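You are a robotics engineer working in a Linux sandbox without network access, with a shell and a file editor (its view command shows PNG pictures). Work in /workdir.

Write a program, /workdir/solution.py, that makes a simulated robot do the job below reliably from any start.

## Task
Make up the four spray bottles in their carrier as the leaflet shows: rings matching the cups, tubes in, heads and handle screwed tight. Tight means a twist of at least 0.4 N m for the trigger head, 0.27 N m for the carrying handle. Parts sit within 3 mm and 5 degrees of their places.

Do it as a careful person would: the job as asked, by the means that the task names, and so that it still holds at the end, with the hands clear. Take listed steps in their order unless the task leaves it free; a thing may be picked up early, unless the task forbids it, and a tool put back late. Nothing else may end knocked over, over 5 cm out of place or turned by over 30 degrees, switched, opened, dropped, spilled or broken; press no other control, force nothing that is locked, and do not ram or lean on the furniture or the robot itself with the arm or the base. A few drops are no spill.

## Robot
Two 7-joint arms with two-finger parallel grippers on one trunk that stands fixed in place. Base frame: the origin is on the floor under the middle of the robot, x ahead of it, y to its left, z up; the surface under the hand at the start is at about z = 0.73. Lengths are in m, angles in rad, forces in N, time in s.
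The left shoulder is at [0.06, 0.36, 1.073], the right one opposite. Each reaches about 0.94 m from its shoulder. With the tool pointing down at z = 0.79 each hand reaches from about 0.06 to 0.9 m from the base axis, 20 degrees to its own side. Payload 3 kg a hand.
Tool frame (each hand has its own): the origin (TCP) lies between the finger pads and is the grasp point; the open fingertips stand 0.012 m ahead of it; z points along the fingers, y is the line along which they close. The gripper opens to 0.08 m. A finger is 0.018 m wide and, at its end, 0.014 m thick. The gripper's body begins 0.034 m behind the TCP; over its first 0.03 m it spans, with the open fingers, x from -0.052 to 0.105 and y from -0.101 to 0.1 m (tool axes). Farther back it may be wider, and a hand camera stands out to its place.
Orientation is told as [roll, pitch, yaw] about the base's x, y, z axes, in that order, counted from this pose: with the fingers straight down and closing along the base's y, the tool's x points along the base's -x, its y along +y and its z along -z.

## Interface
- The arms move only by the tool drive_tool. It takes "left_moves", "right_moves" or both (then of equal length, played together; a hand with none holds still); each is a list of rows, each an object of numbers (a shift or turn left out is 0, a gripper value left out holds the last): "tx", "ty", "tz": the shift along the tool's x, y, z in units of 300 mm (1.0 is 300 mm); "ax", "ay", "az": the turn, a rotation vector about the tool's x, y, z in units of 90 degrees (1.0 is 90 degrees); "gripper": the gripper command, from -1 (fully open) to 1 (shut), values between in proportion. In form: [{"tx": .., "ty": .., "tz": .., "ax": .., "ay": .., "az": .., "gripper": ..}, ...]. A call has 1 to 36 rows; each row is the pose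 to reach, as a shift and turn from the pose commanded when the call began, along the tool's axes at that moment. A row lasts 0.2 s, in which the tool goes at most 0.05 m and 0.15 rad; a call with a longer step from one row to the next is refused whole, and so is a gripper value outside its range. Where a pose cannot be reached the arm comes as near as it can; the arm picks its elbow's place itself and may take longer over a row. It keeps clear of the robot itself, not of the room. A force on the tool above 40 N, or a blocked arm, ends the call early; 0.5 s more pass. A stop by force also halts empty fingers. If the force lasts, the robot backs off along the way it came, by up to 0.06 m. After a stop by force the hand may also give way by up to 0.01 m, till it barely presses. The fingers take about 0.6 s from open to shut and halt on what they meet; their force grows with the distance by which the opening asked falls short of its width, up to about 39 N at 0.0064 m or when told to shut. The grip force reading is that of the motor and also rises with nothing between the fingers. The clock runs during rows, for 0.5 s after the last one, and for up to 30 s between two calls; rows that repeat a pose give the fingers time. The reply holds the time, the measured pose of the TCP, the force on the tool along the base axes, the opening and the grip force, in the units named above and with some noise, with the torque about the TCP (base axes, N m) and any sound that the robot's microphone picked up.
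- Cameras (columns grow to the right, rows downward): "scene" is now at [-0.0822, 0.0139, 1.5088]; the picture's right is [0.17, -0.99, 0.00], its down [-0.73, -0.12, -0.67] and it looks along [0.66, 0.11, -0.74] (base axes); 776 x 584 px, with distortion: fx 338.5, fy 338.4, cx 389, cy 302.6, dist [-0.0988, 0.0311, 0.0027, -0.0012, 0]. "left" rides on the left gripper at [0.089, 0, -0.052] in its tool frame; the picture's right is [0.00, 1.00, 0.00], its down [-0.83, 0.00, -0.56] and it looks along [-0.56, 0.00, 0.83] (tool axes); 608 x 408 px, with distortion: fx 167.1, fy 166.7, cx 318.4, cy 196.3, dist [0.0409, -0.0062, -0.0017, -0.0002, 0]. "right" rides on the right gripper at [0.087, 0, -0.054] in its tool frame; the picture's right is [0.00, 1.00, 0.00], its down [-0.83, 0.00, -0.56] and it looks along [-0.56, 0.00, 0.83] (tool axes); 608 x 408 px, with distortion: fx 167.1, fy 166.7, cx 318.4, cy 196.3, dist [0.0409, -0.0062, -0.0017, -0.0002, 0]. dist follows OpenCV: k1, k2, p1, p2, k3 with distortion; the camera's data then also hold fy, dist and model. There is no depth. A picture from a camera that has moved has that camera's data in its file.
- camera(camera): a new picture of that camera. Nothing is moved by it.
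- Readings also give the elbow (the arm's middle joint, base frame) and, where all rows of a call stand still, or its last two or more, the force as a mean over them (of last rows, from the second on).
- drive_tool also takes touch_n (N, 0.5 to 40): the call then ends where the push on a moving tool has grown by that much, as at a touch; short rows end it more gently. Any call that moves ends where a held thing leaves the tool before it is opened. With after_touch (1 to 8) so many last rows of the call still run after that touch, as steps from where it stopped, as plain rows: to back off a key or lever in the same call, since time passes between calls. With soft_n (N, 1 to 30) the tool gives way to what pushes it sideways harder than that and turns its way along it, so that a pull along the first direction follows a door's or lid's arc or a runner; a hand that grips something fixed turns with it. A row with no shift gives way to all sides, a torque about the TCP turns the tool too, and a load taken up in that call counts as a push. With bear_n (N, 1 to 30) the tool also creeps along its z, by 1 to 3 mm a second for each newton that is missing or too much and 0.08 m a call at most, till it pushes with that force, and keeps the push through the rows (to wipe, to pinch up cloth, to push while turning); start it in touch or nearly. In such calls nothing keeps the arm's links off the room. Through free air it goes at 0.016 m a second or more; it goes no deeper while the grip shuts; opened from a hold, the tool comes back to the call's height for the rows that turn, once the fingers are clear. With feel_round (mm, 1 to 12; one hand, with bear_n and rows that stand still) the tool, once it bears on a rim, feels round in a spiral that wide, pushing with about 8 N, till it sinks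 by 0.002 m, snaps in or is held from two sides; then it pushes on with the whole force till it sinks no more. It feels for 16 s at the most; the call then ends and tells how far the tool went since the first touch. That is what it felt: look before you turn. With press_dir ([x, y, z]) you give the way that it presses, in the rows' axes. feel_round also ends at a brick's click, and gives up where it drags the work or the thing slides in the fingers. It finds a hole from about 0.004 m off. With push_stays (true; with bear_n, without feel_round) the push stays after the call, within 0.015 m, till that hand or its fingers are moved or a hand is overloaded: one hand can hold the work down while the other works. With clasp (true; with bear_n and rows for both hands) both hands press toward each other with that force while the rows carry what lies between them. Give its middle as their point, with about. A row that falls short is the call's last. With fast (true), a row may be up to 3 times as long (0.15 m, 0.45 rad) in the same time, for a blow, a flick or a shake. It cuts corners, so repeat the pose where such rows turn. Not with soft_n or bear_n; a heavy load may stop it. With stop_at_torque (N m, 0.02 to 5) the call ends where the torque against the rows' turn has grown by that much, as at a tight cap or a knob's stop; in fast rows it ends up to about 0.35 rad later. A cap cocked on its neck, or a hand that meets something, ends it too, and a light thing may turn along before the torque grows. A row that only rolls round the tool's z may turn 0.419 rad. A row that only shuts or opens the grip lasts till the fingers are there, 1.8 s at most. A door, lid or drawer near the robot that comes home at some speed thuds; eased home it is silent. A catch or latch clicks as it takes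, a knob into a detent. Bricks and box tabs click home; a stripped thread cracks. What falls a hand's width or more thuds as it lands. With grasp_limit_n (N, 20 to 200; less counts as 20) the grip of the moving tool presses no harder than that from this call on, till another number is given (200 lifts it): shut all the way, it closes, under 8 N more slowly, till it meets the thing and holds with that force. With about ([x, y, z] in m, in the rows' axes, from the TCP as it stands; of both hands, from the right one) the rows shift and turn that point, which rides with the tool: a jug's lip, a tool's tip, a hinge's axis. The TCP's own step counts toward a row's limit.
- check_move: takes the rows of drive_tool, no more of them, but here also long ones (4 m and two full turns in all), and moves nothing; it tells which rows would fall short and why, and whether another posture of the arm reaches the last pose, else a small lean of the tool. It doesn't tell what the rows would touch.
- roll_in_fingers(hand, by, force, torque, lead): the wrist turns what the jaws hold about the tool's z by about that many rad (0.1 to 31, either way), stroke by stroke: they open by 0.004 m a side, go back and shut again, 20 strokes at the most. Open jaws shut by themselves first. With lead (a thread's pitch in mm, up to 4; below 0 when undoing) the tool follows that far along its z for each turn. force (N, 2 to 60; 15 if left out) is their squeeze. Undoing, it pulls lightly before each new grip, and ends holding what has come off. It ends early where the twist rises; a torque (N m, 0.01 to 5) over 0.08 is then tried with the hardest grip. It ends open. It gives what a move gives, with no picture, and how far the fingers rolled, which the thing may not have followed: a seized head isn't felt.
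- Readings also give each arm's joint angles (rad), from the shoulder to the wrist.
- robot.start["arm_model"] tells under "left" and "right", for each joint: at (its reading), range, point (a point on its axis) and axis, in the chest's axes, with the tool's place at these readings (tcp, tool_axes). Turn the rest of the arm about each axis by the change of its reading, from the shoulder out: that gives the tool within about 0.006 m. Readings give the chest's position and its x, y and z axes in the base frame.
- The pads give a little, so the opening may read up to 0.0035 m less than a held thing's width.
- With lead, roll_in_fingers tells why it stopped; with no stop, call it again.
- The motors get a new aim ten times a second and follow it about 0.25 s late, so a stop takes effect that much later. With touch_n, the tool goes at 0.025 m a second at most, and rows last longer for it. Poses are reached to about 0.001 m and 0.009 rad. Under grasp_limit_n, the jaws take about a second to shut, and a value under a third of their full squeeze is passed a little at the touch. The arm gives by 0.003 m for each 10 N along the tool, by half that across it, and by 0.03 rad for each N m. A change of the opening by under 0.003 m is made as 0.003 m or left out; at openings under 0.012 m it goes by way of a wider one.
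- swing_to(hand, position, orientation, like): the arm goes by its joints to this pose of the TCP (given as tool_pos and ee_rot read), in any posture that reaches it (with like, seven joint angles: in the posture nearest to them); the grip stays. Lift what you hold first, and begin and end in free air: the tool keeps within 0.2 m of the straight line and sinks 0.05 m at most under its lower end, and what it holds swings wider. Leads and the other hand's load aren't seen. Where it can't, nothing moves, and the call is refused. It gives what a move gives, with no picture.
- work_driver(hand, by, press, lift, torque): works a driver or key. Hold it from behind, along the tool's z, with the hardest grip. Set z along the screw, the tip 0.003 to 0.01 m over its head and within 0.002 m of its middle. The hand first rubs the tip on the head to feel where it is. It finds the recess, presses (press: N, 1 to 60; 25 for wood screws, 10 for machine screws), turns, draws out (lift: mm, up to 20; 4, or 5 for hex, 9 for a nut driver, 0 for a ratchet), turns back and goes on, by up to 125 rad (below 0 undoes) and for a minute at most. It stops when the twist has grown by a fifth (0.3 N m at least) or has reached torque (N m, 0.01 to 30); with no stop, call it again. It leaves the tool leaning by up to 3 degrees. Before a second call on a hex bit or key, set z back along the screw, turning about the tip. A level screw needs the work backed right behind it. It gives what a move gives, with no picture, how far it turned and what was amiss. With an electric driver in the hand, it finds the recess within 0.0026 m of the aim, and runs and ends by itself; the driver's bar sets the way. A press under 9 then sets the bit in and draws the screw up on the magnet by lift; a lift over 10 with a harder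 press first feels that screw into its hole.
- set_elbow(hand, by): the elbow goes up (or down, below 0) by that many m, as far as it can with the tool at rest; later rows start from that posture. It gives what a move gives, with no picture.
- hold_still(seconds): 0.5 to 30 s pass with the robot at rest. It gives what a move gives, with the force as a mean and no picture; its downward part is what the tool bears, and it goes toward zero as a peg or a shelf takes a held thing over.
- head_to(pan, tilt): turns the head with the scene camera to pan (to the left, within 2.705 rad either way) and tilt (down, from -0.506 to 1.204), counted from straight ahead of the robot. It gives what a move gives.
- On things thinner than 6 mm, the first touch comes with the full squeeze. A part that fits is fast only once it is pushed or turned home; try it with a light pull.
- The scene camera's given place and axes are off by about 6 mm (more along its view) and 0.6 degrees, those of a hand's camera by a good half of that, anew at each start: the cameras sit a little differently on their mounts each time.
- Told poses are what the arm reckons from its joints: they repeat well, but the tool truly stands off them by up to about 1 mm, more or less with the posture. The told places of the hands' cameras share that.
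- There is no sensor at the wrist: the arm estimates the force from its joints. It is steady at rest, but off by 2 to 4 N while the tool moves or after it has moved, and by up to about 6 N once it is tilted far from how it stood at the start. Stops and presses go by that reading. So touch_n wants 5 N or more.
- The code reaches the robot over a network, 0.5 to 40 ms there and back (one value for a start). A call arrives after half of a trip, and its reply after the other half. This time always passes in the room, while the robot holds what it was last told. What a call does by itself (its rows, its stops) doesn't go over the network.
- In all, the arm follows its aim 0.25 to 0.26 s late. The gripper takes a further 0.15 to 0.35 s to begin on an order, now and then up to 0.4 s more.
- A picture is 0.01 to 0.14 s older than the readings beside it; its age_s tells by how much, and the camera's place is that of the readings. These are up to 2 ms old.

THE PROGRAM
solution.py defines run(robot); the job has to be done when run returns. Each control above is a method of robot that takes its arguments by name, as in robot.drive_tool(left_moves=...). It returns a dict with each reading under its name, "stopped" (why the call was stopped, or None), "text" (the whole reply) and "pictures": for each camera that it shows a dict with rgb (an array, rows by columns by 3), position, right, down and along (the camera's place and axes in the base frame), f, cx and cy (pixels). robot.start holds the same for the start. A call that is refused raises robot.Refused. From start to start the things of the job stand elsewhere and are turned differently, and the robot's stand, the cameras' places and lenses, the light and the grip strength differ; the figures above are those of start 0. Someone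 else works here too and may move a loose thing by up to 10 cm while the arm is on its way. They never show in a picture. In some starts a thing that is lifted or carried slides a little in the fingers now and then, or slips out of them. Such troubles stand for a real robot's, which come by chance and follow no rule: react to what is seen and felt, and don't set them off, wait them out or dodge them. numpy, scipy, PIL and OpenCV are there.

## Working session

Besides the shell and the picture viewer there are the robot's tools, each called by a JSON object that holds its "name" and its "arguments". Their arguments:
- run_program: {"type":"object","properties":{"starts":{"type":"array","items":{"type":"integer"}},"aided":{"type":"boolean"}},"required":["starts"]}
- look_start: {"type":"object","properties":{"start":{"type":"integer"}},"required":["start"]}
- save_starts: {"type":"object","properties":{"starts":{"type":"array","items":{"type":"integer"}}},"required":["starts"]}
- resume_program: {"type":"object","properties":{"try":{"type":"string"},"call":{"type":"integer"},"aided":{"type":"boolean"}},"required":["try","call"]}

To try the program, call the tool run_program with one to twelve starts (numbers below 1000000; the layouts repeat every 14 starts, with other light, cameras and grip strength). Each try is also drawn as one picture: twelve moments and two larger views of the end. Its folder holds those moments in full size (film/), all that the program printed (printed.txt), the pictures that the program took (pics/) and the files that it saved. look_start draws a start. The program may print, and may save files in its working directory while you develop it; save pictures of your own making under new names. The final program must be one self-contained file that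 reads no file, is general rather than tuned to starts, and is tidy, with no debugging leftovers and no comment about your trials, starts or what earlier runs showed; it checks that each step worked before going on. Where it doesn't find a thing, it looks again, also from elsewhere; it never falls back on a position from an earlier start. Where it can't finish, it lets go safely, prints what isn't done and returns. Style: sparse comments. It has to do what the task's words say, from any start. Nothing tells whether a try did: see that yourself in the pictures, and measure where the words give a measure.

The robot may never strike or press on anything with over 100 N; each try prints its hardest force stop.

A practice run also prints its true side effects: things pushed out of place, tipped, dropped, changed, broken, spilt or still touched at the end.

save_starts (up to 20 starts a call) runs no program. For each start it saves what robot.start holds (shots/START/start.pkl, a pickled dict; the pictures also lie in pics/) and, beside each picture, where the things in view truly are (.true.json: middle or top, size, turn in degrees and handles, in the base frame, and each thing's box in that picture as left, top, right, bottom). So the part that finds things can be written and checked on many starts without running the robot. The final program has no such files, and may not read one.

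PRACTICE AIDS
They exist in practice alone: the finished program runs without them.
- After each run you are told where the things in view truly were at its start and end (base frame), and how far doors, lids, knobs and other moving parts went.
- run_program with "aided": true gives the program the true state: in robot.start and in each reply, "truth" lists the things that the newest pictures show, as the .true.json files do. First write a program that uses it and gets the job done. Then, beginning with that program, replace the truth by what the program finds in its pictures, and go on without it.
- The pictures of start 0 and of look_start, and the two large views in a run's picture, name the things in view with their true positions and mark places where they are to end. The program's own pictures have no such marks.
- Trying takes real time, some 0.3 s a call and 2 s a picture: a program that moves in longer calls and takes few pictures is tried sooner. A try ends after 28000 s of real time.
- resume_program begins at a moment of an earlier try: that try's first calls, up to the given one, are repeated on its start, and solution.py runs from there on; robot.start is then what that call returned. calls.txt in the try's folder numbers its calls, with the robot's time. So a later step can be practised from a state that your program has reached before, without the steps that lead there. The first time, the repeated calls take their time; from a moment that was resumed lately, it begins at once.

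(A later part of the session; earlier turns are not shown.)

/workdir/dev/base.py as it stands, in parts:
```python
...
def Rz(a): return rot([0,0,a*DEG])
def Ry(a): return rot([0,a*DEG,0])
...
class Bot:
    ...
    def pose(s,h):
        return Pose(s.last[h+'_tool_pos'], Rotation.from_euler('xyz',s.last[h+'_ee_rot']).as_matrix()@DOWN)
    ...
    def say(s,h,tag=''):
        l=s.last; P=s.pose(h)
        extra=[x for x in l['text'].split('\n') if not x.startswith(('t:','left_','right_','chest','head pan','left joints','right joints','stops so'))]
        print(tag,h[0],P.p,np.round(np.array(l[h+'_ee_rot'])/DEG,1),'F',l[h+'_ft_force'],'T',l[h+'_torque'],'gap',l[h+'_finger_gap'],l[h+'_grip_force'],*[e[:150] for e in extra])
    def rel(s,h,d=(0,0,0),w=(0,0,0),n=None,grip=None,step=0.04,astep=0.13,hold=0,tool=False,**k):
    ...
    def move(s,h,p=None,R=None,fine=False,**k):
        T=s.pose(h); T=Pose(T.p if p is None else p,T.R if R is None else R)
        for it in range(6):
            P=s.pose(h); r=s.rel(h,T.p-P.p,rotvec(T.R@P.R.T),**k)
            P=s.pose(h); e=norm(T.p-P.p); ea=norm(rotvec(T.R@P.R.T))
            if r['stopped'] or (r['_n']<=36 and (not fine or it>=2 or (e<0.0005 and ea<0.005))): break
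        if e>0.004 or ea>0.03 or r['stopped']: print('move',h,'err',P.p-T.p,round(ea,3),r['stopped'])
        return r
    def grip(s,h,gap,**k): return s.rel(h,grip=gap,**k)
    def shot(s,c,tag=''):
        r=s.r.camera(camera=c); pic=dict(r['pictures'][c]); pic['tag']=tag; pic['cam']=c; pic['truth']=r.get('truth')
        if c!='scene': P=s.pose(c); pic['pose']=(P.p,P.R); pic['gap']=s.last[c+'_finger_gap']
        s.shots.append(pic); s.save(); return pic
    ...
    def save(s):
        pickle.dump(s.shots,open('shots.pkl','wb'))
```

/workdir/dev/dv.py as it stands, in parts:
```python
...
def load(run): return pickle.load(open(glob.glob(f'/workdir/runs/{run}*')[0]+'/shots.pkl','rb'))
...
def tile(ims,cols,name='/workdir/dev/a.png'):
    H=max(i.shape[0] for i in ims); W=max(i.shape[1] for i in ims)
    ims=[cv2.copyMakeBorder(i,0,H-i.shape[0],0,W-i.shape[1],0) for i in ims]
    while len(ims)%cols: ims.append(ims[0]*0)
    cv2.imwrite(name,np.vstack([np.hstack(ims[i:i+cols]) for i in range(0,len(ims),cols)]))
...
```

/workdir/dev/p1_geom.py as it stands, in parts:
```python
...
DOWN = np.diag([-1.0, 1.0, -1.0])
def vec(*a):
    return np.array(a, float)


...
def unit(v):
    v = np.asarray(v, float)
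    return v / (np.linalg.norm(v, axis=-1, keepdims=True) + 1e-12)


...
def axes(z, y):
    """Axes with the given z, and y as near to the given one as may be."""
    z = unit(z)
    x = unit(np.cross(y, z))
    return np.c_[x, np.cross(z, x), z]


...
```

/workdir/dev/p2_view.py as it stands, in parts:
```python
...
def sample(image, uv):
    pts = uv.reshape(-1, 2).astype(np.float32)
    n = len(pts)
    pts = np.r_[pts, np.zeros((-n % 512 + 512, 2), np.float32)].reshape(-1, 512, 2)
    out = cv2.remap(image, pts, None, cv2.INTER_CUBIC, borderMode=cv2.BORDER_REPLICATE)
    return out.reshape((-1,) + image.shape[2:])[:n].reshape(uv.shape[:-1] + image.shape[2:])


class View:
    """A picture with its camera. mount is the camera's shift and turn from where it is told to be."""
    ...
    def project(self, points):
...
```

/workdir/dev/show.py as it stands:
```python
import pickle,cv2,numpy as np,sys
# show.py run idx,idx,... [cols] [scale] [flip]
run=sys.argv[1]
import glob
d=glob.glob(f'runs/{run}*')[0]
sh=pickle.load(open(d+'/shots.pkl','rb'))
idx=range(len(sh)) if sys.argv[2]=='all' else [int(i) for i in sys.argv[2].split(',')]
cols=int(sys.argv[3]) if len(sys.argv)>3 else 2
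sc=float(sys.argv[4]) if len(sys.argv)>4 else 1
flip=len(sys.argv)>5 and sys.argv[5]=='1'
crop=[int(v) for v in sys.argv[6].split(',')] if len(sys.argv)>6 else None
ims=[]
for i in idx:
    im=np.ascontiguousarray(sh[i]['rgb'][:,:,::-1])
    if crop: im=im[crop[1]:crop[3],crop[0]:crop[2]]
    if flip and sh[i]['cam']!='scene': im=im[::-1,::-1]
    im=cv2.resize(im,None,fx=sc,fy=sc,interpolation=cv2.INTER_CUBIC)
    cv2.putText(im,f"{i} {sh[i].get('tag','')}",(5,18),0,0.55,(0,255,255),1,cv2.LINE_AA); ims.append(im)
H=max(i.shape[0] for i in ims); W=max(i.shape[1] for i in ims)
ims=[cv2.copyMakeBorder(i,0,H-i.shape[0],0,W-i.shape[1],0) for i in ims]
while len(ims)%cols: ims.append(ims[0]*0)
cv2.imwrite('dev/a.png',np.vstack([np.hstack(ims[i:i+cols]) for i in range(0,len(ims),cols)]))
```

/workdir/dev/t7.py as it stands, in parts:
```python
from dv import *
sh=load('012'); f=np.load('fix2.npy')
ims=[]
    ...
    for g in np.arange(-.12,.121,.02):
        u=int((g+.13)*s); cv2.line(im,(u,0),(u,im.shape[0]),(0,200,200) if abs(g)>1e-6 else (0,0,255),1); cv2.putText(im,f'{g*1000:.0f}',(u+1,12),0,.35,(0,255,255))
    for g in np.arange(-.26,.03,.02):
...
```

{"name": "resume_program", "arguments": {"try": "011_start1", "call": 149, "aided": true}}

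```text
start 1: the program ran to its end; ended at 228 s after 45 calls; force stops 0; side effects: set bottle is still touched; set head is still touched; picture: runs/013_start1/film.png
truly, at the start (base frame, m): clear bottle middle [0.44, 0.414, 0.816], turned 85.0 degrees; red neck ring middle [0.425, 0.107, 0.747], turned -72.0 degrees; dip tube middle [0.731, -0.143, 0.818], turned -90.0 degrees; clear bottle middle [0.562, 0.35, 0.816], turned -83.0 degrees; blue neck ring middle [0.486, 0.301, 0.747], turned 41.0 degrees; dip tube middle [0.73, -0.197, 0.818], turned -90.0 degrees; clear bottle middle [0.723, 0.197, 0.816], turned 59.0 degrees; yellow neck ring middle [0.547, 0.458, 0.747], turned 74.0 degrees; dip tube middle [0.729, -0.251, 0.818], turned -90.0 degrees; clear bottle middle [0.739, 0.379, 0.816], turned -169.0 degrees; green neck ring middle [0.598, 0.233, 0.747], turned 32.0 degrees; dip tube middle [0.73, -0.307, 0.818], turned -90.0 degrees; trigger head middle [0.501, -0.055, 0.754], turned -7.0 degrees; trigger head middle [0.612, -0.097, 0.754], turned -79.0 degrees; trigger head middle [0.498, -0.379, 0.75], turned 72.0 degrees; trigger head middle [0.513, -0.122, 0.754], turned -7.0 degrees
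truly, at the end (base frame, m): clear bottle middle [0.44, 0.414, 0.816], turned 85.0 degrees; red neck ring middle [0.587, 0.005, 0.875], turned -132.0 degrees; dip tube middle [0.586, 0.004, 0.836], turned -133.0 degrees; clear bottle middle [0.586, 0.004, 0.822], turned -155.0 degrees; blue neck ring middle [0.486, 0.301, 0.747], turned 41.0 degrees; dip tube middle [0.73, -0.197, 0.818], turned -90.0 degrees; clear bottle middle [0.723, 0.197, 0.816], turned 59.0 degrees; yellow neck ring middle [0.547, 0.458, 0.747], turned 74.0 degrees; dip tube middle [0.729, -0.251, 0.818], turned -90.0 degrees; clear bottle middle [0.739, 0.379, 0.816], turned -169.0 degrees; dip tube middle [0.73, -0.307, 0.818], turned -90.0 degrees; trigger head middle [0.501, -0.055, 0.754], turned -7.0 degrees; trigger head middle [0.577, -0.008, 0.915], turned 50.0 degrees; trigger head middle [0.498, -0.379, 0.75], turned 71.0 degrees; trigger head middle [0.513, -0.122, 0.754], turned -7.0 degrees; carrying handle middle [0.69, 0.44, 0.853], turned 0.0 degrees
3.0, 11.8] 0.0177 0.9319 []
    [('clear', [0.588, 0.004, 0.822], -146.0, 0), ('trigg', [0.587, -0.011, 0.915], 85.0, 0)]
3 yaw 82.5 TR [-0.18, -0.12, 0.54] TL [-0.19, 0.48, -1.0] F [-1.7, -4.0, 12.2] 0.0177 0.932 []
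4 yaw 80.5 TR [0.13, -0.2, 0.8] TL [-0.22, 0.38, -1.23] F [-3.4, -3.3, 11.4] 0.0177 0.932 []
5 yaw 78.7 TR [0.03, -0.29, 0.67] TL [-0.22, 0.37, -1.27] F [-2.0, -3.1, 11.6] 0.0177 0.932 []
    [('clear', [0.588, 0.004, 0.822], -146.0, 1), ('trigg', [0.586, -0.011, 0.915], 80.0, 1)]
6 yaw 76.9 TR [0.0, -0.07, 0.75] TL [-0.14, 0.42, -1.28] F [-2.3, -2.0, 11.5] 0.0177 0.932 []
7 yaw 74.8 TR [0.09, -0.08, 0.58] TL [-0.16, 0.39, -1.15] F [-2.2, -2.1, 11.6] 0.0177 0.9322 []
8 yaw 72.8 TR [0.28, -0.18, 0.72] TL [-0.09, 0.38, -1.36] F [-1.3, -3.6, 11.1] 0.0177 0.9322 []
    [('clear', [0.587, 0.005, 0.822], -150.0, 1), ('trigg', [0.584, -0.01, 0.915], 74.0, 1)]
9 yaw 70.9 TR [0.1, -0.12, 0.87] TL [-0.04, 0.38, -1.36] F [-1.0, -3.1, 11.8] 0.0177 0.9322 []
10 yaw 69.0 TR [-0.03, -0.07, 0.86] TL [-0.07, 0.34, -1.35] F [-1.7, -3.4, 11.4] 0.0179 0.9322 []
11 yaw 67.2 TR [-0.03, -0.07, 0.97] TL [-0.08, 0.38, -1.39] F [-2.3, -3.1, 12.5] 0.0182 0.9322 []
    [('clear', [0.587, 0.005, 0.822], -151.0, 1), ('trigg', [0.583, -0.01, 0.915], 70.0, 1)]
12 yaw 63.0 TR [0.01, -0.04, 0.94] TL [-0.06, 0.4, -1.52] F [-1.9, -2.4, 12.6] 0.0186 0.9321 []
13 yaw 59.4 TR [0.12, 0.06, 1.13] TL [-0.05, 0.38, -1.6] F [-0.7, -3.7, 12.4] 0.0191 0.9321 []
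14 yaw 55.6 TR [-0.24, -0.07, 1.07] TL [-0.05, 0.33, -1.61] F [-0.4, -2.2, 12.6] 0.02 0.932 []
    [('clear', [0.587, 0.005, 0.822], -153.0, 1), ('trigg', [0.581, -0.009, 0.915], 64.0, 1)]
15 yaw 51.7 TR [0.0, 0.1, 1.18] TL [-0.08, 0.29, -1.71] F [-0.9, -2.4, 12.3] 0.0207 0.9319 []
16 yaw 47.9 TR [-0.13, -0.13, 1.33] TL [-0.09, 0.35, -1.75] F [-1.7, -2.2, 10.7] 0.0214 0.9319 []
17 yaw 44.0 TR [0.0, 0.03, 1.4] TL [-0.11, 0.31, -1.86] F [-1.1, -2.2, 10.8] 0.0221 0.9319 []
    [('clear', [0.586, 0.004, 0.822], -154.0, 1), ('trigg', [0.58, -0.009, 0.915], 58.0, 1)]
18 yaw 40.4 TR [0.03, -0.02, 1.55] TL [-0.05, 0.34, -2.02] F [-1.7, -1.4, 11.4] 0.0228 0.9318 []
19 yaw 36.4 TR [-0.11, 0.01, 1.76] TL [-0.01, 0.33, -2.27] F [-2.2, -1.0, 11.4] 0.0235 0.9317 []
20 yaw 32.8 TR [0.01, 0.02, 1.6] TL [0.01, 0.29, -2.25] F [-1.8, -0.9, 11.0] 0.0242 0.9317 []
    [('clear', [0.586, 0.004, 0.822], -154.0, 1), ('trigg', [0.578, -0.008, 0.915], 52.0, 1)]
21 yaw 28.9 TR [-0.01, -0.13, 1.85] TL [0.01, 0.25, -2.28] F [-1.2, -1.0, 10.6] 0.0248 0.9316 []
```

```bash
cd /workdir; head -22 runs/013_start1/printed.txt | cut -c1-220; python dev/show.py 013 all 3 1 1
```

```text
start r [0.5898 0.0052 0.9322] [  1.2  -0.7 -88.1] F [-0.6, 0.6, 29.7] T [-0.17, 0.33, 0.17] gap 0.0177 32.7
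eased r [0.5891 0.0042 0.9321] [  1.3  -0.4 -88.4] F [1.8, 1.2, 14.0] T [0.13, 0.14, 0.09] gap 0.0177 33.2
eased r [0.5891 0.0038 0.9321] [  1.2  -0.4 -88.5] F [1.8, 1.1, 12.4] T [0.15, 0.16, 0.05] gap 0.0177 32.7
a [('clear', [0.59, 0.003, 0.822], 38.0, 1), ('trigg', [0.589, 0.018, 0.915], -88.0, 1)]
back r [0.5896 0.0027 0.9321] [ 1.  -0.7 89.3] F [1.1, -1.1, 12.8] T [0.13, -0.01, 0.07] gap 0.0177 32.6
b [('clear', [0.59, 0.004, 0.822], -145.0, 0), ('trigg', [0.59, -0.011, 0.915], 89.0, 0)]
[-0.113, -0.487, 0.344, 2.457, 0.175, 1.155, 0.12]
<frozen runpy>:88: UserWarning: Gimbal lock detected. Setting third angle to zero since it is not possible to uniquely determine all angles.
swung l [0.4998 0.15   1.0501] [ 30.6  90.  150.3] F [3.1, 0.0, -0.9] T [-0.04, 0.19, -0.51] gap 0.0603 0.1
[0.187, -0.19, -0.019, 2.733, 2.164, 1.199, 0.487] 196.8
[0.284, 0.595, 0.028, 2.356, 2.393, 1.417, 0.117]
at l [0.5858 0.0039 0.8398] [-37.1  89.9  82.6] F [2.4, -0.1, -0.7] T [-0.08, 0.25, -0.49] gap 0.0752 0.0
[0.337, 0.668, 0.082, 2.178, 2.461, 1.304, 0.143]
gripped l [0.5875 0.0054 0.8407] [-26.6  89.9  93.4] F [3.4, 1.7, 1.1] T [-0.1, 0.44, -0.43] gap 0.0529 32.7
 r [0.589  0.0027 0.9321] [ 1.1 -0.6 89.5] F [-0.7, -1.6, 12.4] T [0.01, -0.15, 0.09] gap 0.0177 33.0
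c [('clear', [0.588, 0.004, 0.822], -145.0, 0), ('trigg', [0.589, -0.011, 0.915], 89.0, 0)]
0 yaw 87.9 TR [-0.14, 0.1, 0.29] TL [-0.08, 0.31, -0.68] F [0.8, -1.9, 12.5] 0.0177 0.932 []
1 yaw 86.2 TR [0.12, 0.07, 0.43] TL [-0.1, 0.4, -0.73] F [-1.4, -2.5, 12.3] 0.0177 0.9321 []
2 yaw 84.2 TR [-0.02, -0.1, 0.39] TL [-0.08, 0.32, -0.9] F [0.2, -3.0, 11.8] 0.0177 0.9319 []
    [('clear', [0.588, 0.004, 0.822], -146.0, 0), ('trigg', [0.587, -0.011, 0.915], 85.0, 0)]
3 yaw 82.5 TR [-0.18, -0.12, 0.54] TL [-0.19, 0.48, -1.0] F [-1.7, -4.0, 12.2] 0.0177 0.932 []
4 yaw 80.5 TR [0.13, -0.2, 0.8] TL [-0.22, 0.38, -1.23] F [-3.4, -3.3, 11.4] 0.0177 0.932 []
```

View /workdir/dev/a.png

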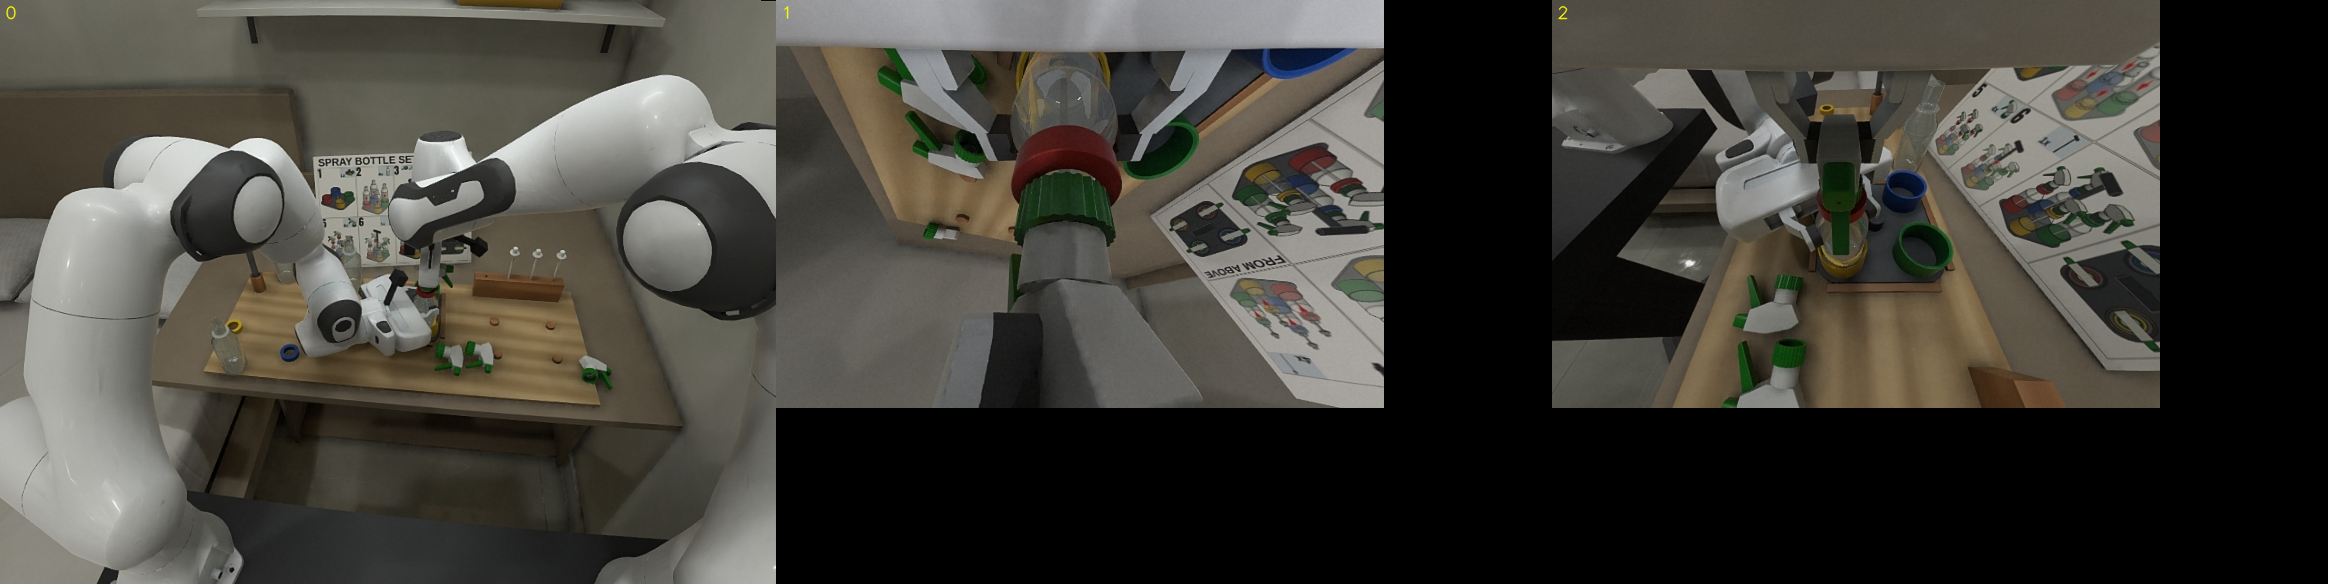

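```bash
cd /workdir
cat > dev/e1.py <<'E'
def look(b,h,eye,at,up,tag=''):
    a=unit(vec(*at)-eye); C=axes(a,-np.array(up,float))
    M=np.c_[[0,1,0],[-.829,0,-.559],[-.559,0,.829]]
    R=Rotation.from_matrix(C@M.T).as_matrix()
    b.move(h,vec(*eye)-R@[.088,0,-.053],R,grip=.08,fine=True); b.shot(h,tag)
def run(robot):
    b=Bot(robot); L,R='left','right'
    b.move(R,[.45,-.35,1.1],DOWN); b.move(L,[.45,.36,1.15],DOWN); b.shot('scene')
    c=vec(.64,.055,0)
    b.move(L,[.62,.1,1.1],DOWN); b.move(L,[.62,.055,.83],DOWN,fine=True); b.shot(L,'stud')
    b.move(L,[.64,.055,.81],Rz(-90)@DOWN,fine=True); b.shot(L,'stud')
    b.move(L,[.64,.055,1.1]); b.move(L,[.69,.44,1.1]); b.move(L,[.69,.44,1.01],fine=True); b.shot(L,'h')
    b.move(L,[.69,.50,1.01],fine=True); b.shot(L,'h')
    b.move(L,[.69,.44,1.01],DOWN,fine=True); b.shot(L,'h')
    b.move(L,[.69,.44,.968],Rz(0)@DOWN,fine=True,touch_n=8); b.say(L); b.shot(L,'h')
    b.grip(L,0,grasp_limit_n=200); b.say(L,'grip'); b.shot(L,'h')
    b.rel(L,[0,0,.1]); b.say(L); b.shot(L,'up'); b.shot('scene')
    b.move(L,[.6,.2,1.2],DOWN,fine=True); b.say(L); b.shot(L,'up')
    b.move(L,[.55,.05,1.08],Rz(90)@DOWN,fine=True); b.say(L); b.shot(L,'up');  b.shot('scene')
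    for z in (1.05,.9):
        Rr=Rz(90)@Ry(-56)@DOWN
        b.move(R,vec(.55,-.15,z)-Rr@[.087,0,-.053],Rr,grip=0.08,fine=True); p=b.shot(R,'side'); P=b.pose(L); p['other']=(P.p,P.R); b.save()
    b.move(L,[.55,.05,1.08],DOWN,fine=True)
    for z in (.9,1.05):
        b.move(R,vec(.55,-.15,z)-Rr@[.087,0,-.053],Rr,grip=0.08,fine=True); p=b.shot(R,'side'); P=b.pose(L); p['other']=(P.p,P.R); b.save()
    b.move(R,[.45,-.35,1.1],DOWN)
    print([x for x in p['truth'] if 'handle' in x['name']])
E
cat dev/base.py dev/e1.py > solution.py
```

```text
(no output)
```

{"name": "run_program", "arguments": {"starts": [1], "aided": true}}

```text
start 1: the program ran to its end; ended at 61 s after 59 calls; force stops 0; side effects: none; picture: runs/014_start1/film.png
truly, at the start (base frame, m): clear bottle middle [0.44, 0.414, 0.816], turned 85.0 degrees; red neck ring middle [0.425, 0.107, 0.747], turned -72.0 degrees; dip tube middle [0.731, -0.143, 0.818], turned -90.0 degrees; clear bottle middle [0.562, 0.35, 0.816], turned -83.0 degrees; blue neck ring middle [0.486, 0.301, 0.747], turned 41.0 degrees; dip tube middle [0.73, -0.197, 0.818], turned -90.0 degrees; clear bottle middle [0.723, 0.197, 0.816], turned 59.0 degrees; yellow neck ring middle [0.547, 0.458, 0.747], turned 74.0 degrees; dip tube middle [0.729, -0.251, 0.818], turned -90.0 degrees; clear bottle middle [0.739, 0.379, 0.816], turned -169.0 degrees; green neck ring middle [0.598, 0.233, 0.747], turned 32.0 degrees; dip tube middle [0.73, -0.307, 0.818], turned -90.0 degrees; trigger head middle [0.501, -0.055, 0.754], turned -7.0 degrees; trigger head middle [0.612, -0.097, 0.754], turned -79.0 degrees; trigger head middle [0.498, -0.379, 0.75], turned 72.0 degrees; trigger head middle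 [0.513, -0.122, 0.754], turned -7.0 degrees
truly, at the end (base frame, m): clear bottle middle [0.44, 0.414, 0.816], turned 85.0 degrees; red neck ring middle [0.425, 0.107, 0.747], turned -72.0 degrees; dip tube middle [0.731, -0.143, 0.818], turned -90.0 degrees; clear bottle middle [0.562, 0.35, 0.816], turned -83.0 degrees; blue neck ring middle [0.486, 0.301, 0.747], turned 41.0 degrees; dip tube middle [0.73, -0.197, 0.818], turned -90.0 degrees; clear bottle middle [0.723, 0.197, 0.816], turned 59.0 degrees; yellow neck ring middle [0.547, 0.458, 0.747], turned 74.0 degrees; dip tube middle [0.729, -0.251, 0.818], turned -90.0 degrees; clear bottle middle [0.739, 0.379, 0.816], turned -169.0 degrees; green neck ring middle [0.598, 0.233, 0.747], turned 32.0 degrees; dip tube middle [0.73, -0.307, 0.818], turned -90.0 degrees; trigger head middle [0.501, -0.055, 0.754], turned -7.0 degrees; trigger head middle [0.612, -0.097, 0.754], turned -79.0 degrees; trigger head middle [0.498, -0.379, 0.75], turned 72.0 degrees; trigger head middle [0.513, -0.122, 0.754], turned -7.0 degrees
 l [0.6902 0.4403 0.9676] [0.2 0.1 0.1] F [1.7, -0.4, 0.2] T [-0.05, 0.26, -0.09] gap 0.08 0.1
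grip l [0.6902 0.4403 0.9674] [0.2 0.1 0.1] F [1.7, -0.4, 0.1] T [-0.05, 0.27, -0.09] gap 0.0207 33.0
 l [0.6895 0.4407 1.0679] [0.2 0.1 0.2] F [1.2, 0.7, -3.5] T [-0.15, 0.13, 0.05] gap 0.0207 32.6
 l [0.5994 0.1997 1.2004] [ 0.   0.1 -0.1] F [1.5, -0.3, -2.7] T [-0.04, 0.25, -0.02] gap 0.0207 33.1
 l [0.5503 0.0504 1.0795] [-0.1 -0.1 89.7] F [0.4, -1.4, -2.7] T [0.1, 0.18, 0.0] gap 0.0207 32.7
move left err [0.0003 0.0001 0.0004] 0.829 stopped in row 7 (left hand): the held thing left the tool; the commanded pose is now the measured one
[]
```

```bash
cd /workdir; python dev/show.py 014 1,2,3,4,5,6,7,8,11,13,14,15 3 1 0
```

```text
(no output)
```

View /workdir/dev/a.png

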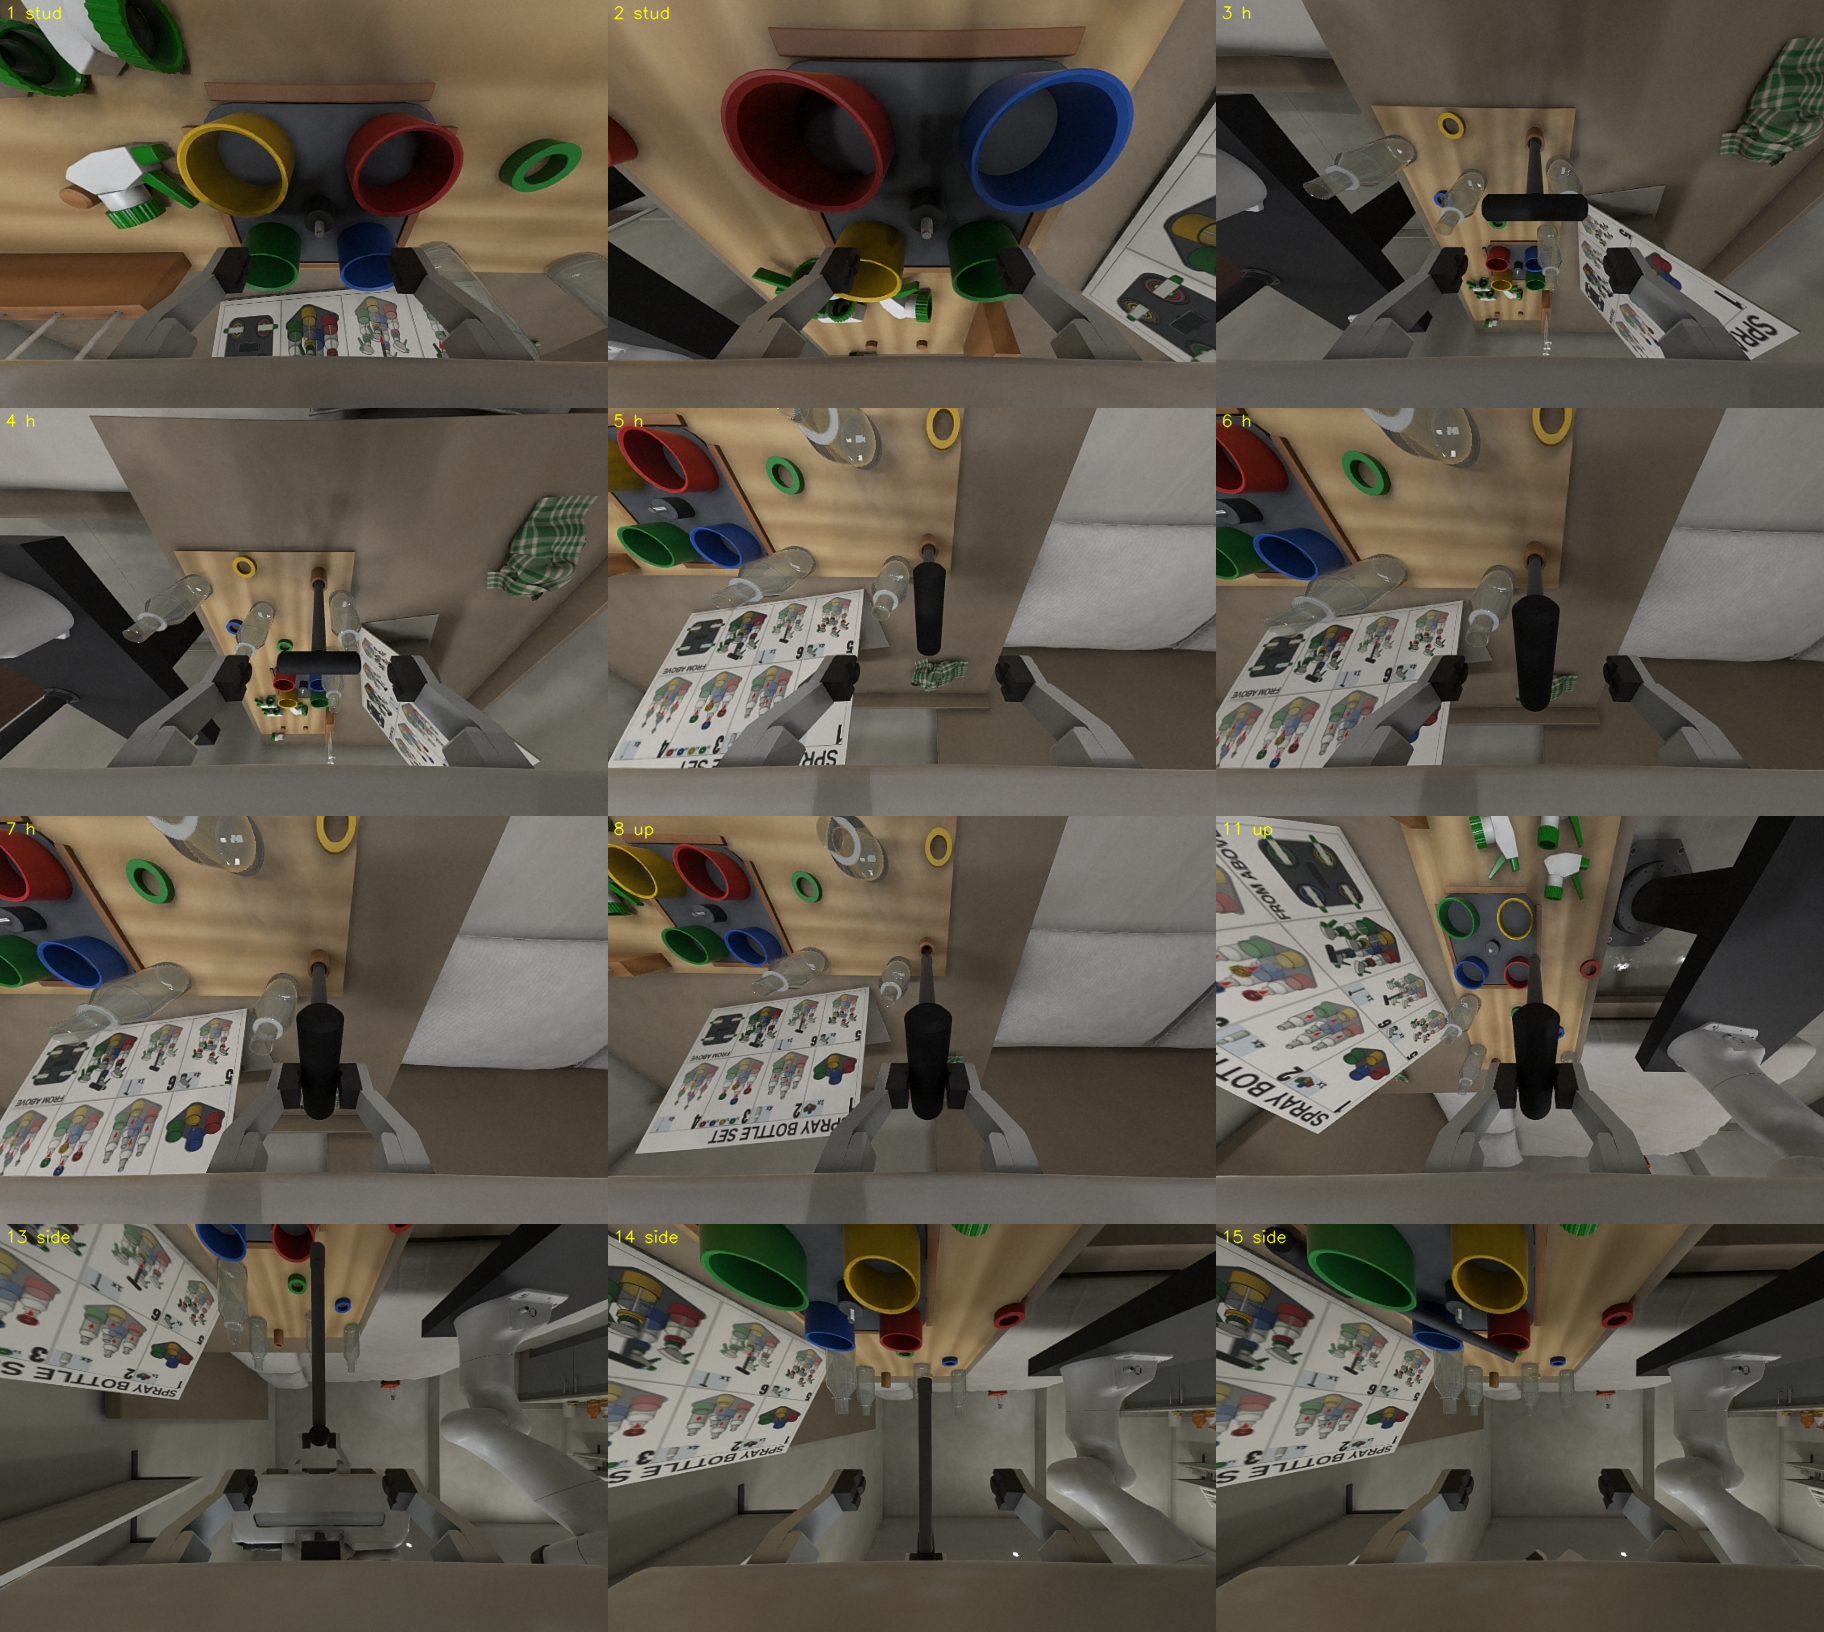

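```bash
cd /workdir/dev; cat > t9.py <<'E'
from dv import *
sh=load('014'); f=np.load('fix2.npy'); M={'right':f[:6],'left':f[6:]}
def rect(i,O,U,V,ur,vr,s,step=.01,gain=1.8):
    v=View(sh[i],M[sh[i]['cam']]); a=np.arange(*ur,1/s); z=np.arange(vr[1],vr[0],-1/s)
    P=vec(*O)+a[None,:,None]*U+z[:,None,None]*V
    im=np.clip(sample(v.rgb,v.project(P))*gain,0,255).astype(np.uint8)[...,::-1].copy()
    for g in np.arange(np.ceil(ur[0]/step)*step,ur[1],step):
        u=int((g-ur[0])*s); cv2.line(im,(u,0),(u,8),(0,255,255),1); im[::4,min(u,im.shape[1]-1)]=(0,200,200); cv2.putText(im,f'{g*1000:.0f}',(u+1,18),0,.3,(0,255,255))
    for g in np.arange(np.ceil(vr[0]/step)*step,vr[1],step):
        u=min(int((vr[1]-g)*s),im.shape[0]-1); im[u,::4]=(0,200,200); cv2.putText(im,f'{g*1000:.0f}',(1,u-1),0,.3,(0,255,255))
    return im
if __name__=='__main__':
  ims=[rect(3,(.69,.44,0),X,Z,(-.06,.06),(.72,.99),3000),rect(13,(.55,.05,0),X,Z,(-.06,.06),(.83,1.10),3000),rect(1,(.64,.055,0),Y,Z,(-.025,.025),(.72,.81),9000,.005),rect(2,(.64,.055,0),X,Z,(-.025,.025),(.72,.81),9000,.005)]
  tile(ims,4)
E
python t9.py
```

```text
(no output)
```

View /workdir/dev/a.png

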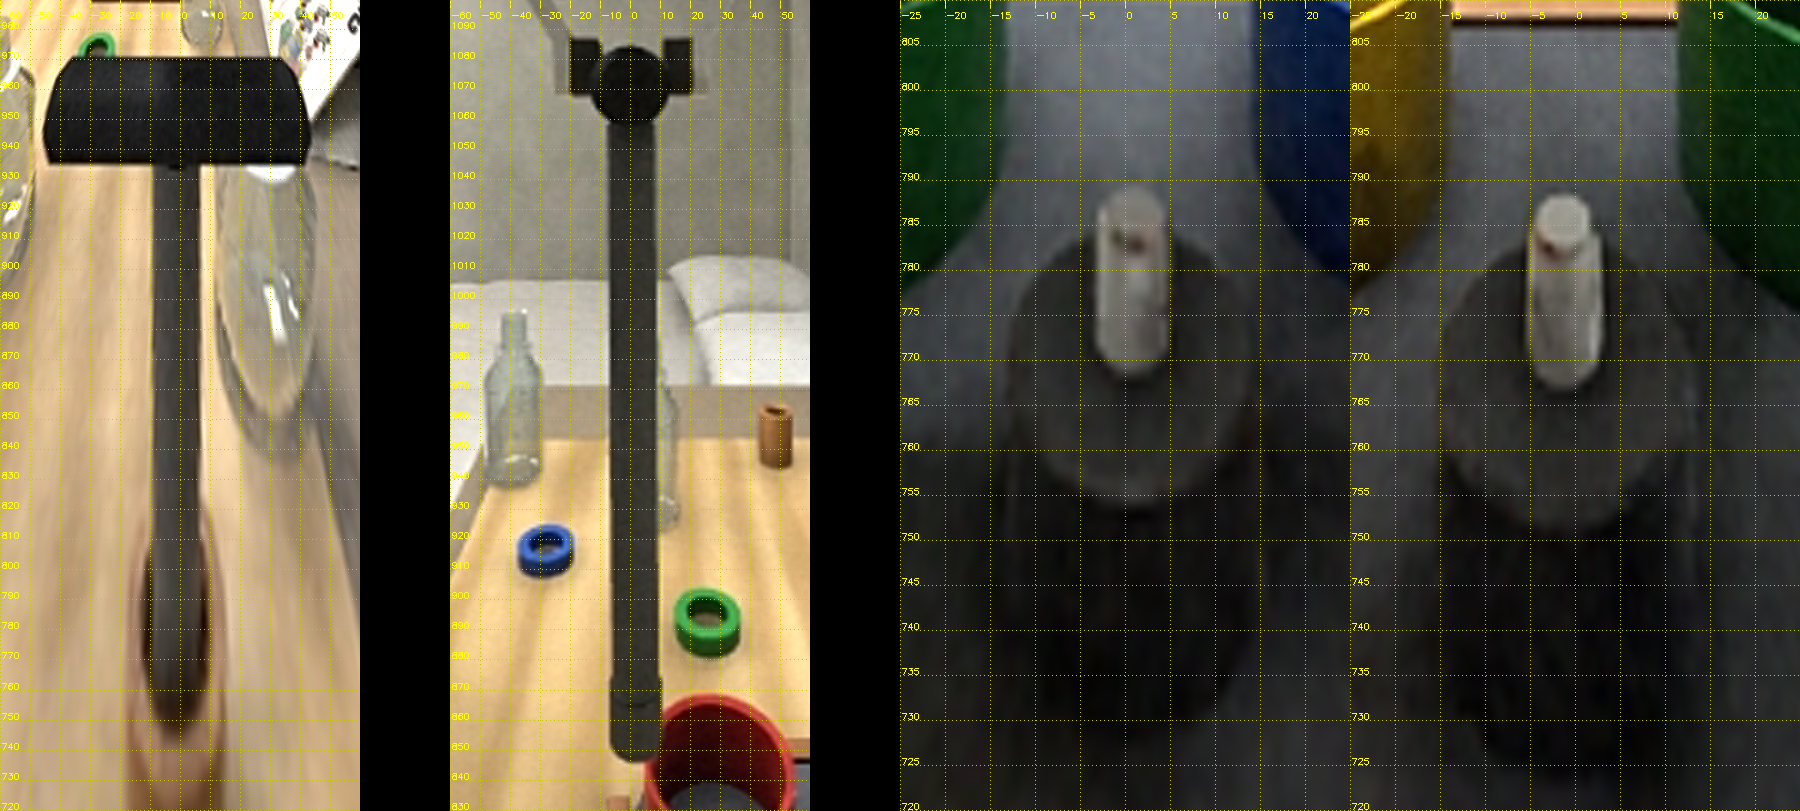

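```bash
cd /workdir
cat > dev/e1.py <<'E'
def run(robot):
    b=Bot(robot); L,R='left','right'
    b.move(R,[.45,-.35,1.1],DOWN); b.move(L,[.6,.4,1.1],DOWN)
    b.move(L,[.6887,.4405,1.0],DOWN,grip=.05,fine=True); b.move(L,[.6887,.4405,.952],fine=True)
    b.grip(L,0,grasp_limit_n=200); b.say(L,'grip'); b.shot(L,'h')
    b.rel(L,[0,0,.2]); b.move(L,[.6387,.0555,1.12],fine=True); b.shot(L,'up')
    b.move(L,[.6387,.0555,1.01],Rz(90)@DOWN,fine=True); b.say(L)
    Rr=Rz(90)@Ry(-20)@DOWN
    b.move(R,[.6387,-.2,1.0],Rr); b.move(R,[.6387,-.07,.84],Rr,fine=True); b.shot(R,'tip'); b.shot(L,'over')
    b.rel(L,[0,0,-.035],touch_n=6); b.say(L,'touch'); b.shot(R,'touch')
    b.rel(L,n=5,bear_n=8); b.say(L,'bear')
    for i in range(10):
        for k in range(2):
            r=b.rel(L,w=[0,0,np.pi/2],tool=True,astep=.3,bear_n=8,stop_at_torque=.45); b.say(L,f'{i}')
            if r['stopped']: break
        if r['stopped']: break
        P=b.pose(L); b.grip(L,.05); b.move(L,P.p+[0,0,.03]); b.rel(L,w=[0,0,-np.pi],tool=True,astep=.4); b.move(L,[.6387,.0555,P.p[2]],Rz(90)@DOWN,fine=True); b.grip(L,0)
        if i%3==0: b.shot(R,f'{i}')
    b.shot(R,'end')
E
cat dev/base.py dev/e1.py > solution.py
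```

```text
(no output)
```

{"name": "run_program", "arguments": {"starts": [1], "aided": true}}

```text
start 1: the program ran to its end; ended at 99 s after 97 calls; force stops 0; side effects: set handle is still touched; picture: runs/015_start1/film.png
truly, at the start (base frame, m): clear bottle middle [0.44, 0.414, 0.816], turned 85.0 degrees; red neck ring middle [0.425, 0.107, 0.747], turned -72.0 degrees; dip tube middle [0.731, -0.143, 0.818], turned -90.0 degrees; clear bottle middle [0.562, 0.35, 0.816], turned -83.0 degrees; blue neck ring middle [0.486, 0.301, 0.747], turned 41.0 degrees; dip tube middle [0.73, -0.197, 0.818], turned -90.0 degrees; clear bottle middle [0.723, 0.197, 0.816], turned 59.0 degrees; yellow neck ring middle [0.547, 0.458, 0.747], turned 74.0 degrees; dip tube middle [0.729, -0.251, 0.818], turned -90.0 degrees; clear bottle middle [0.739, 0.379, 0.816], turned -169.0 degrees; green neck ring middle [0.598, 0.233, 0.747], turned 32.0 degrees; dip tube middle [0.73, -0.307, 0.818], turned -90.0 degrees; trigger head middle [0.501, -0.055, 0.754], turned -7.0 degrees; trigger head middle [0.612, -0.097, 0.754], turned -79.0 degrees; trigger head middle [0.498, -0.379, 0.75], turned 72.0 degrees; trigger head middle [0.513, -0.122, 0.754], turned -7.0 degrees
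truly, at the end (base frame, m): clear bottle middle [0.44, 0.414, 0.816], turned 85.0 degrees; red neck ring middle [0.425, 0.107, 0.747], turned -72.0 degrees; dip tube middle [0.731, -0.143, 0.818], turned -90.0 degrees; clear bottle middle [0.562, 0.35, 0.816], turned -83.0 degrees; blue neck ring middle [0.486, 0.301, 0.747], turned 41.0 degrees; clear bottle middle [0.723, 0.197, 0.816], turned 59.0 degrees; yellow neck ring middle [0.547, 0.458, 0.747], turned 74.0 degrees; dip tube middle [0.729, -0.251, 0.818], turned -90.0 degrees; clear bottle middle [0.739, 0.379, 0.816], turned -169.0 degrees; green neck ring middle [0.598, 0.233, 0.747], turned 32.0 degrees; dip tube middle [0.73, -0.307, 0.818], turned -90.0 degrees; trigger head middle [0.501, -0.055, 0.754], turned -7.0 degrees; trigger head middle [0.612, -0.097, 0.754], turned -79.0 degrees; trigger head middle [0.498, -0.379, 0.75], turned 72.0 degrees; trigger head middle [0.513, -0.122, 0.754], turned -7.0 degrees; carrying handle middle [0.639, 0.056, 0.889], turned 84.0 degrees
7 rad)
4 l [0.6387 0.0557 0.9864] [-0.1 -0.2 84.1] F [1.2, -0.1, 2.0] T [0.11, 0.07, 0.04] gap 0.0212 33.3 left hand out of reach, approached as far as the arm can: row 1 (row 1: the arm would meet the robot's body; short by 0.0 m and 0.262 rad)
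5 l [0.6393 0.0554 0.9854] [ 0.  -0.3 81.2] F [-0.7, -0.3, 2.6] T [-0.04, -0.01, 0.13] gap 0.0214 33.2 left hand out of reach, approached as far as the arm can: row 1 (row 1: the arm would meet the robot's body; short by 0.0 m and 0.105 rad)
5 l [0.6393 0.0554 0.9854] [ 0.  -0.3 81.3] F [-0.6, -0.5, 2.8] T [-0.01, 0.01, 0.14] gap 0.0214 32.9 left hand out of reach, approached as far as the arm can: row 1 (row 1: the arm would meet the robot's body; short by 0.0 m and 0.262 rad)
move left err [-0.0001 -0.0003 -0.0318] 0.0 stopped in row 1 (left hand): the arm was blocked (arm near the other arm); the commanded pose is now the measured one
6 l [0.6385 0.0553 0.9856] [-0.3  0.  81.2] F [1.1, -0.7, 4.0] T [0.12, 0.04, 0.07] gap 0.0214 33.5 left hand out of reach, approached as far as the arm can: row 1 (row 1: the arm would meet the robot's body; short by 0.0 m and 0.105 rad)
6 l [0.6386 0.0554 0.9856] [-0.3  0.  81.3] F [1.1, -0.8, 3.5] T [0.13, 0.06, 0.08] gap 0.0214 33.4 left hand out of reach, approached as far as the arm can: row 1 (row 1: the arm would meet the robot's body; short by 0.0 m and 0.262 rad)
7 l [0.6391 0.056  0.9854] [ 0.  -0.1 81.2] F [1.6, -0.4, 2.3] T [0.23, -0.01, 0.02] gap 0.0214 33.1 left hand out of reach, approached as far as the arm can: row 1 (row 1: the arm would meet the robot's body; short by 0.0 m and 0.105 rad)
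7 l [0.6387 0.0559 0.9854] [-0.1 -0.2 81.1] F [1.6, -1.1, 2.5] T [0.22, 0.12, 0.03] gap 0.0214 33.1 left hand out of reach, approached as far as the arm can: row 1 (row 1: the arm would meet the robot's body; short by 0.0 m and 0.262 rad)
move left err [-0.0001  0.     -0.0268] 0.002 None
8 l [0.639  0.056  0.9851] [ 0.  -0.1 83.8] F [0.0, -1.5, 1.9] T [0.0, -0.02, -0.14] gap 0.0214 33.0 left hand out of reach, approached as far as the arm can: row 1 (row 1: the arm would meet the robot's body; short by 0.0 m and 0.157 rad)
8 l [0.639  0.0561 0.9851] [ 0.  -0.1 83.7] F [1.6, -1.5, -0.5] T [0.05, 0.04, -0.07] gap 0.0214 33.0 left hand out of reach, approached as far as the arm can: row 1 (row 1: the arm would meet the robot's body; short by 0.0 m and 0.209 rad) stopped in row 1 (left hand): the arm was blocked (arm near the other arm); the commanded pose is now the measured one
```

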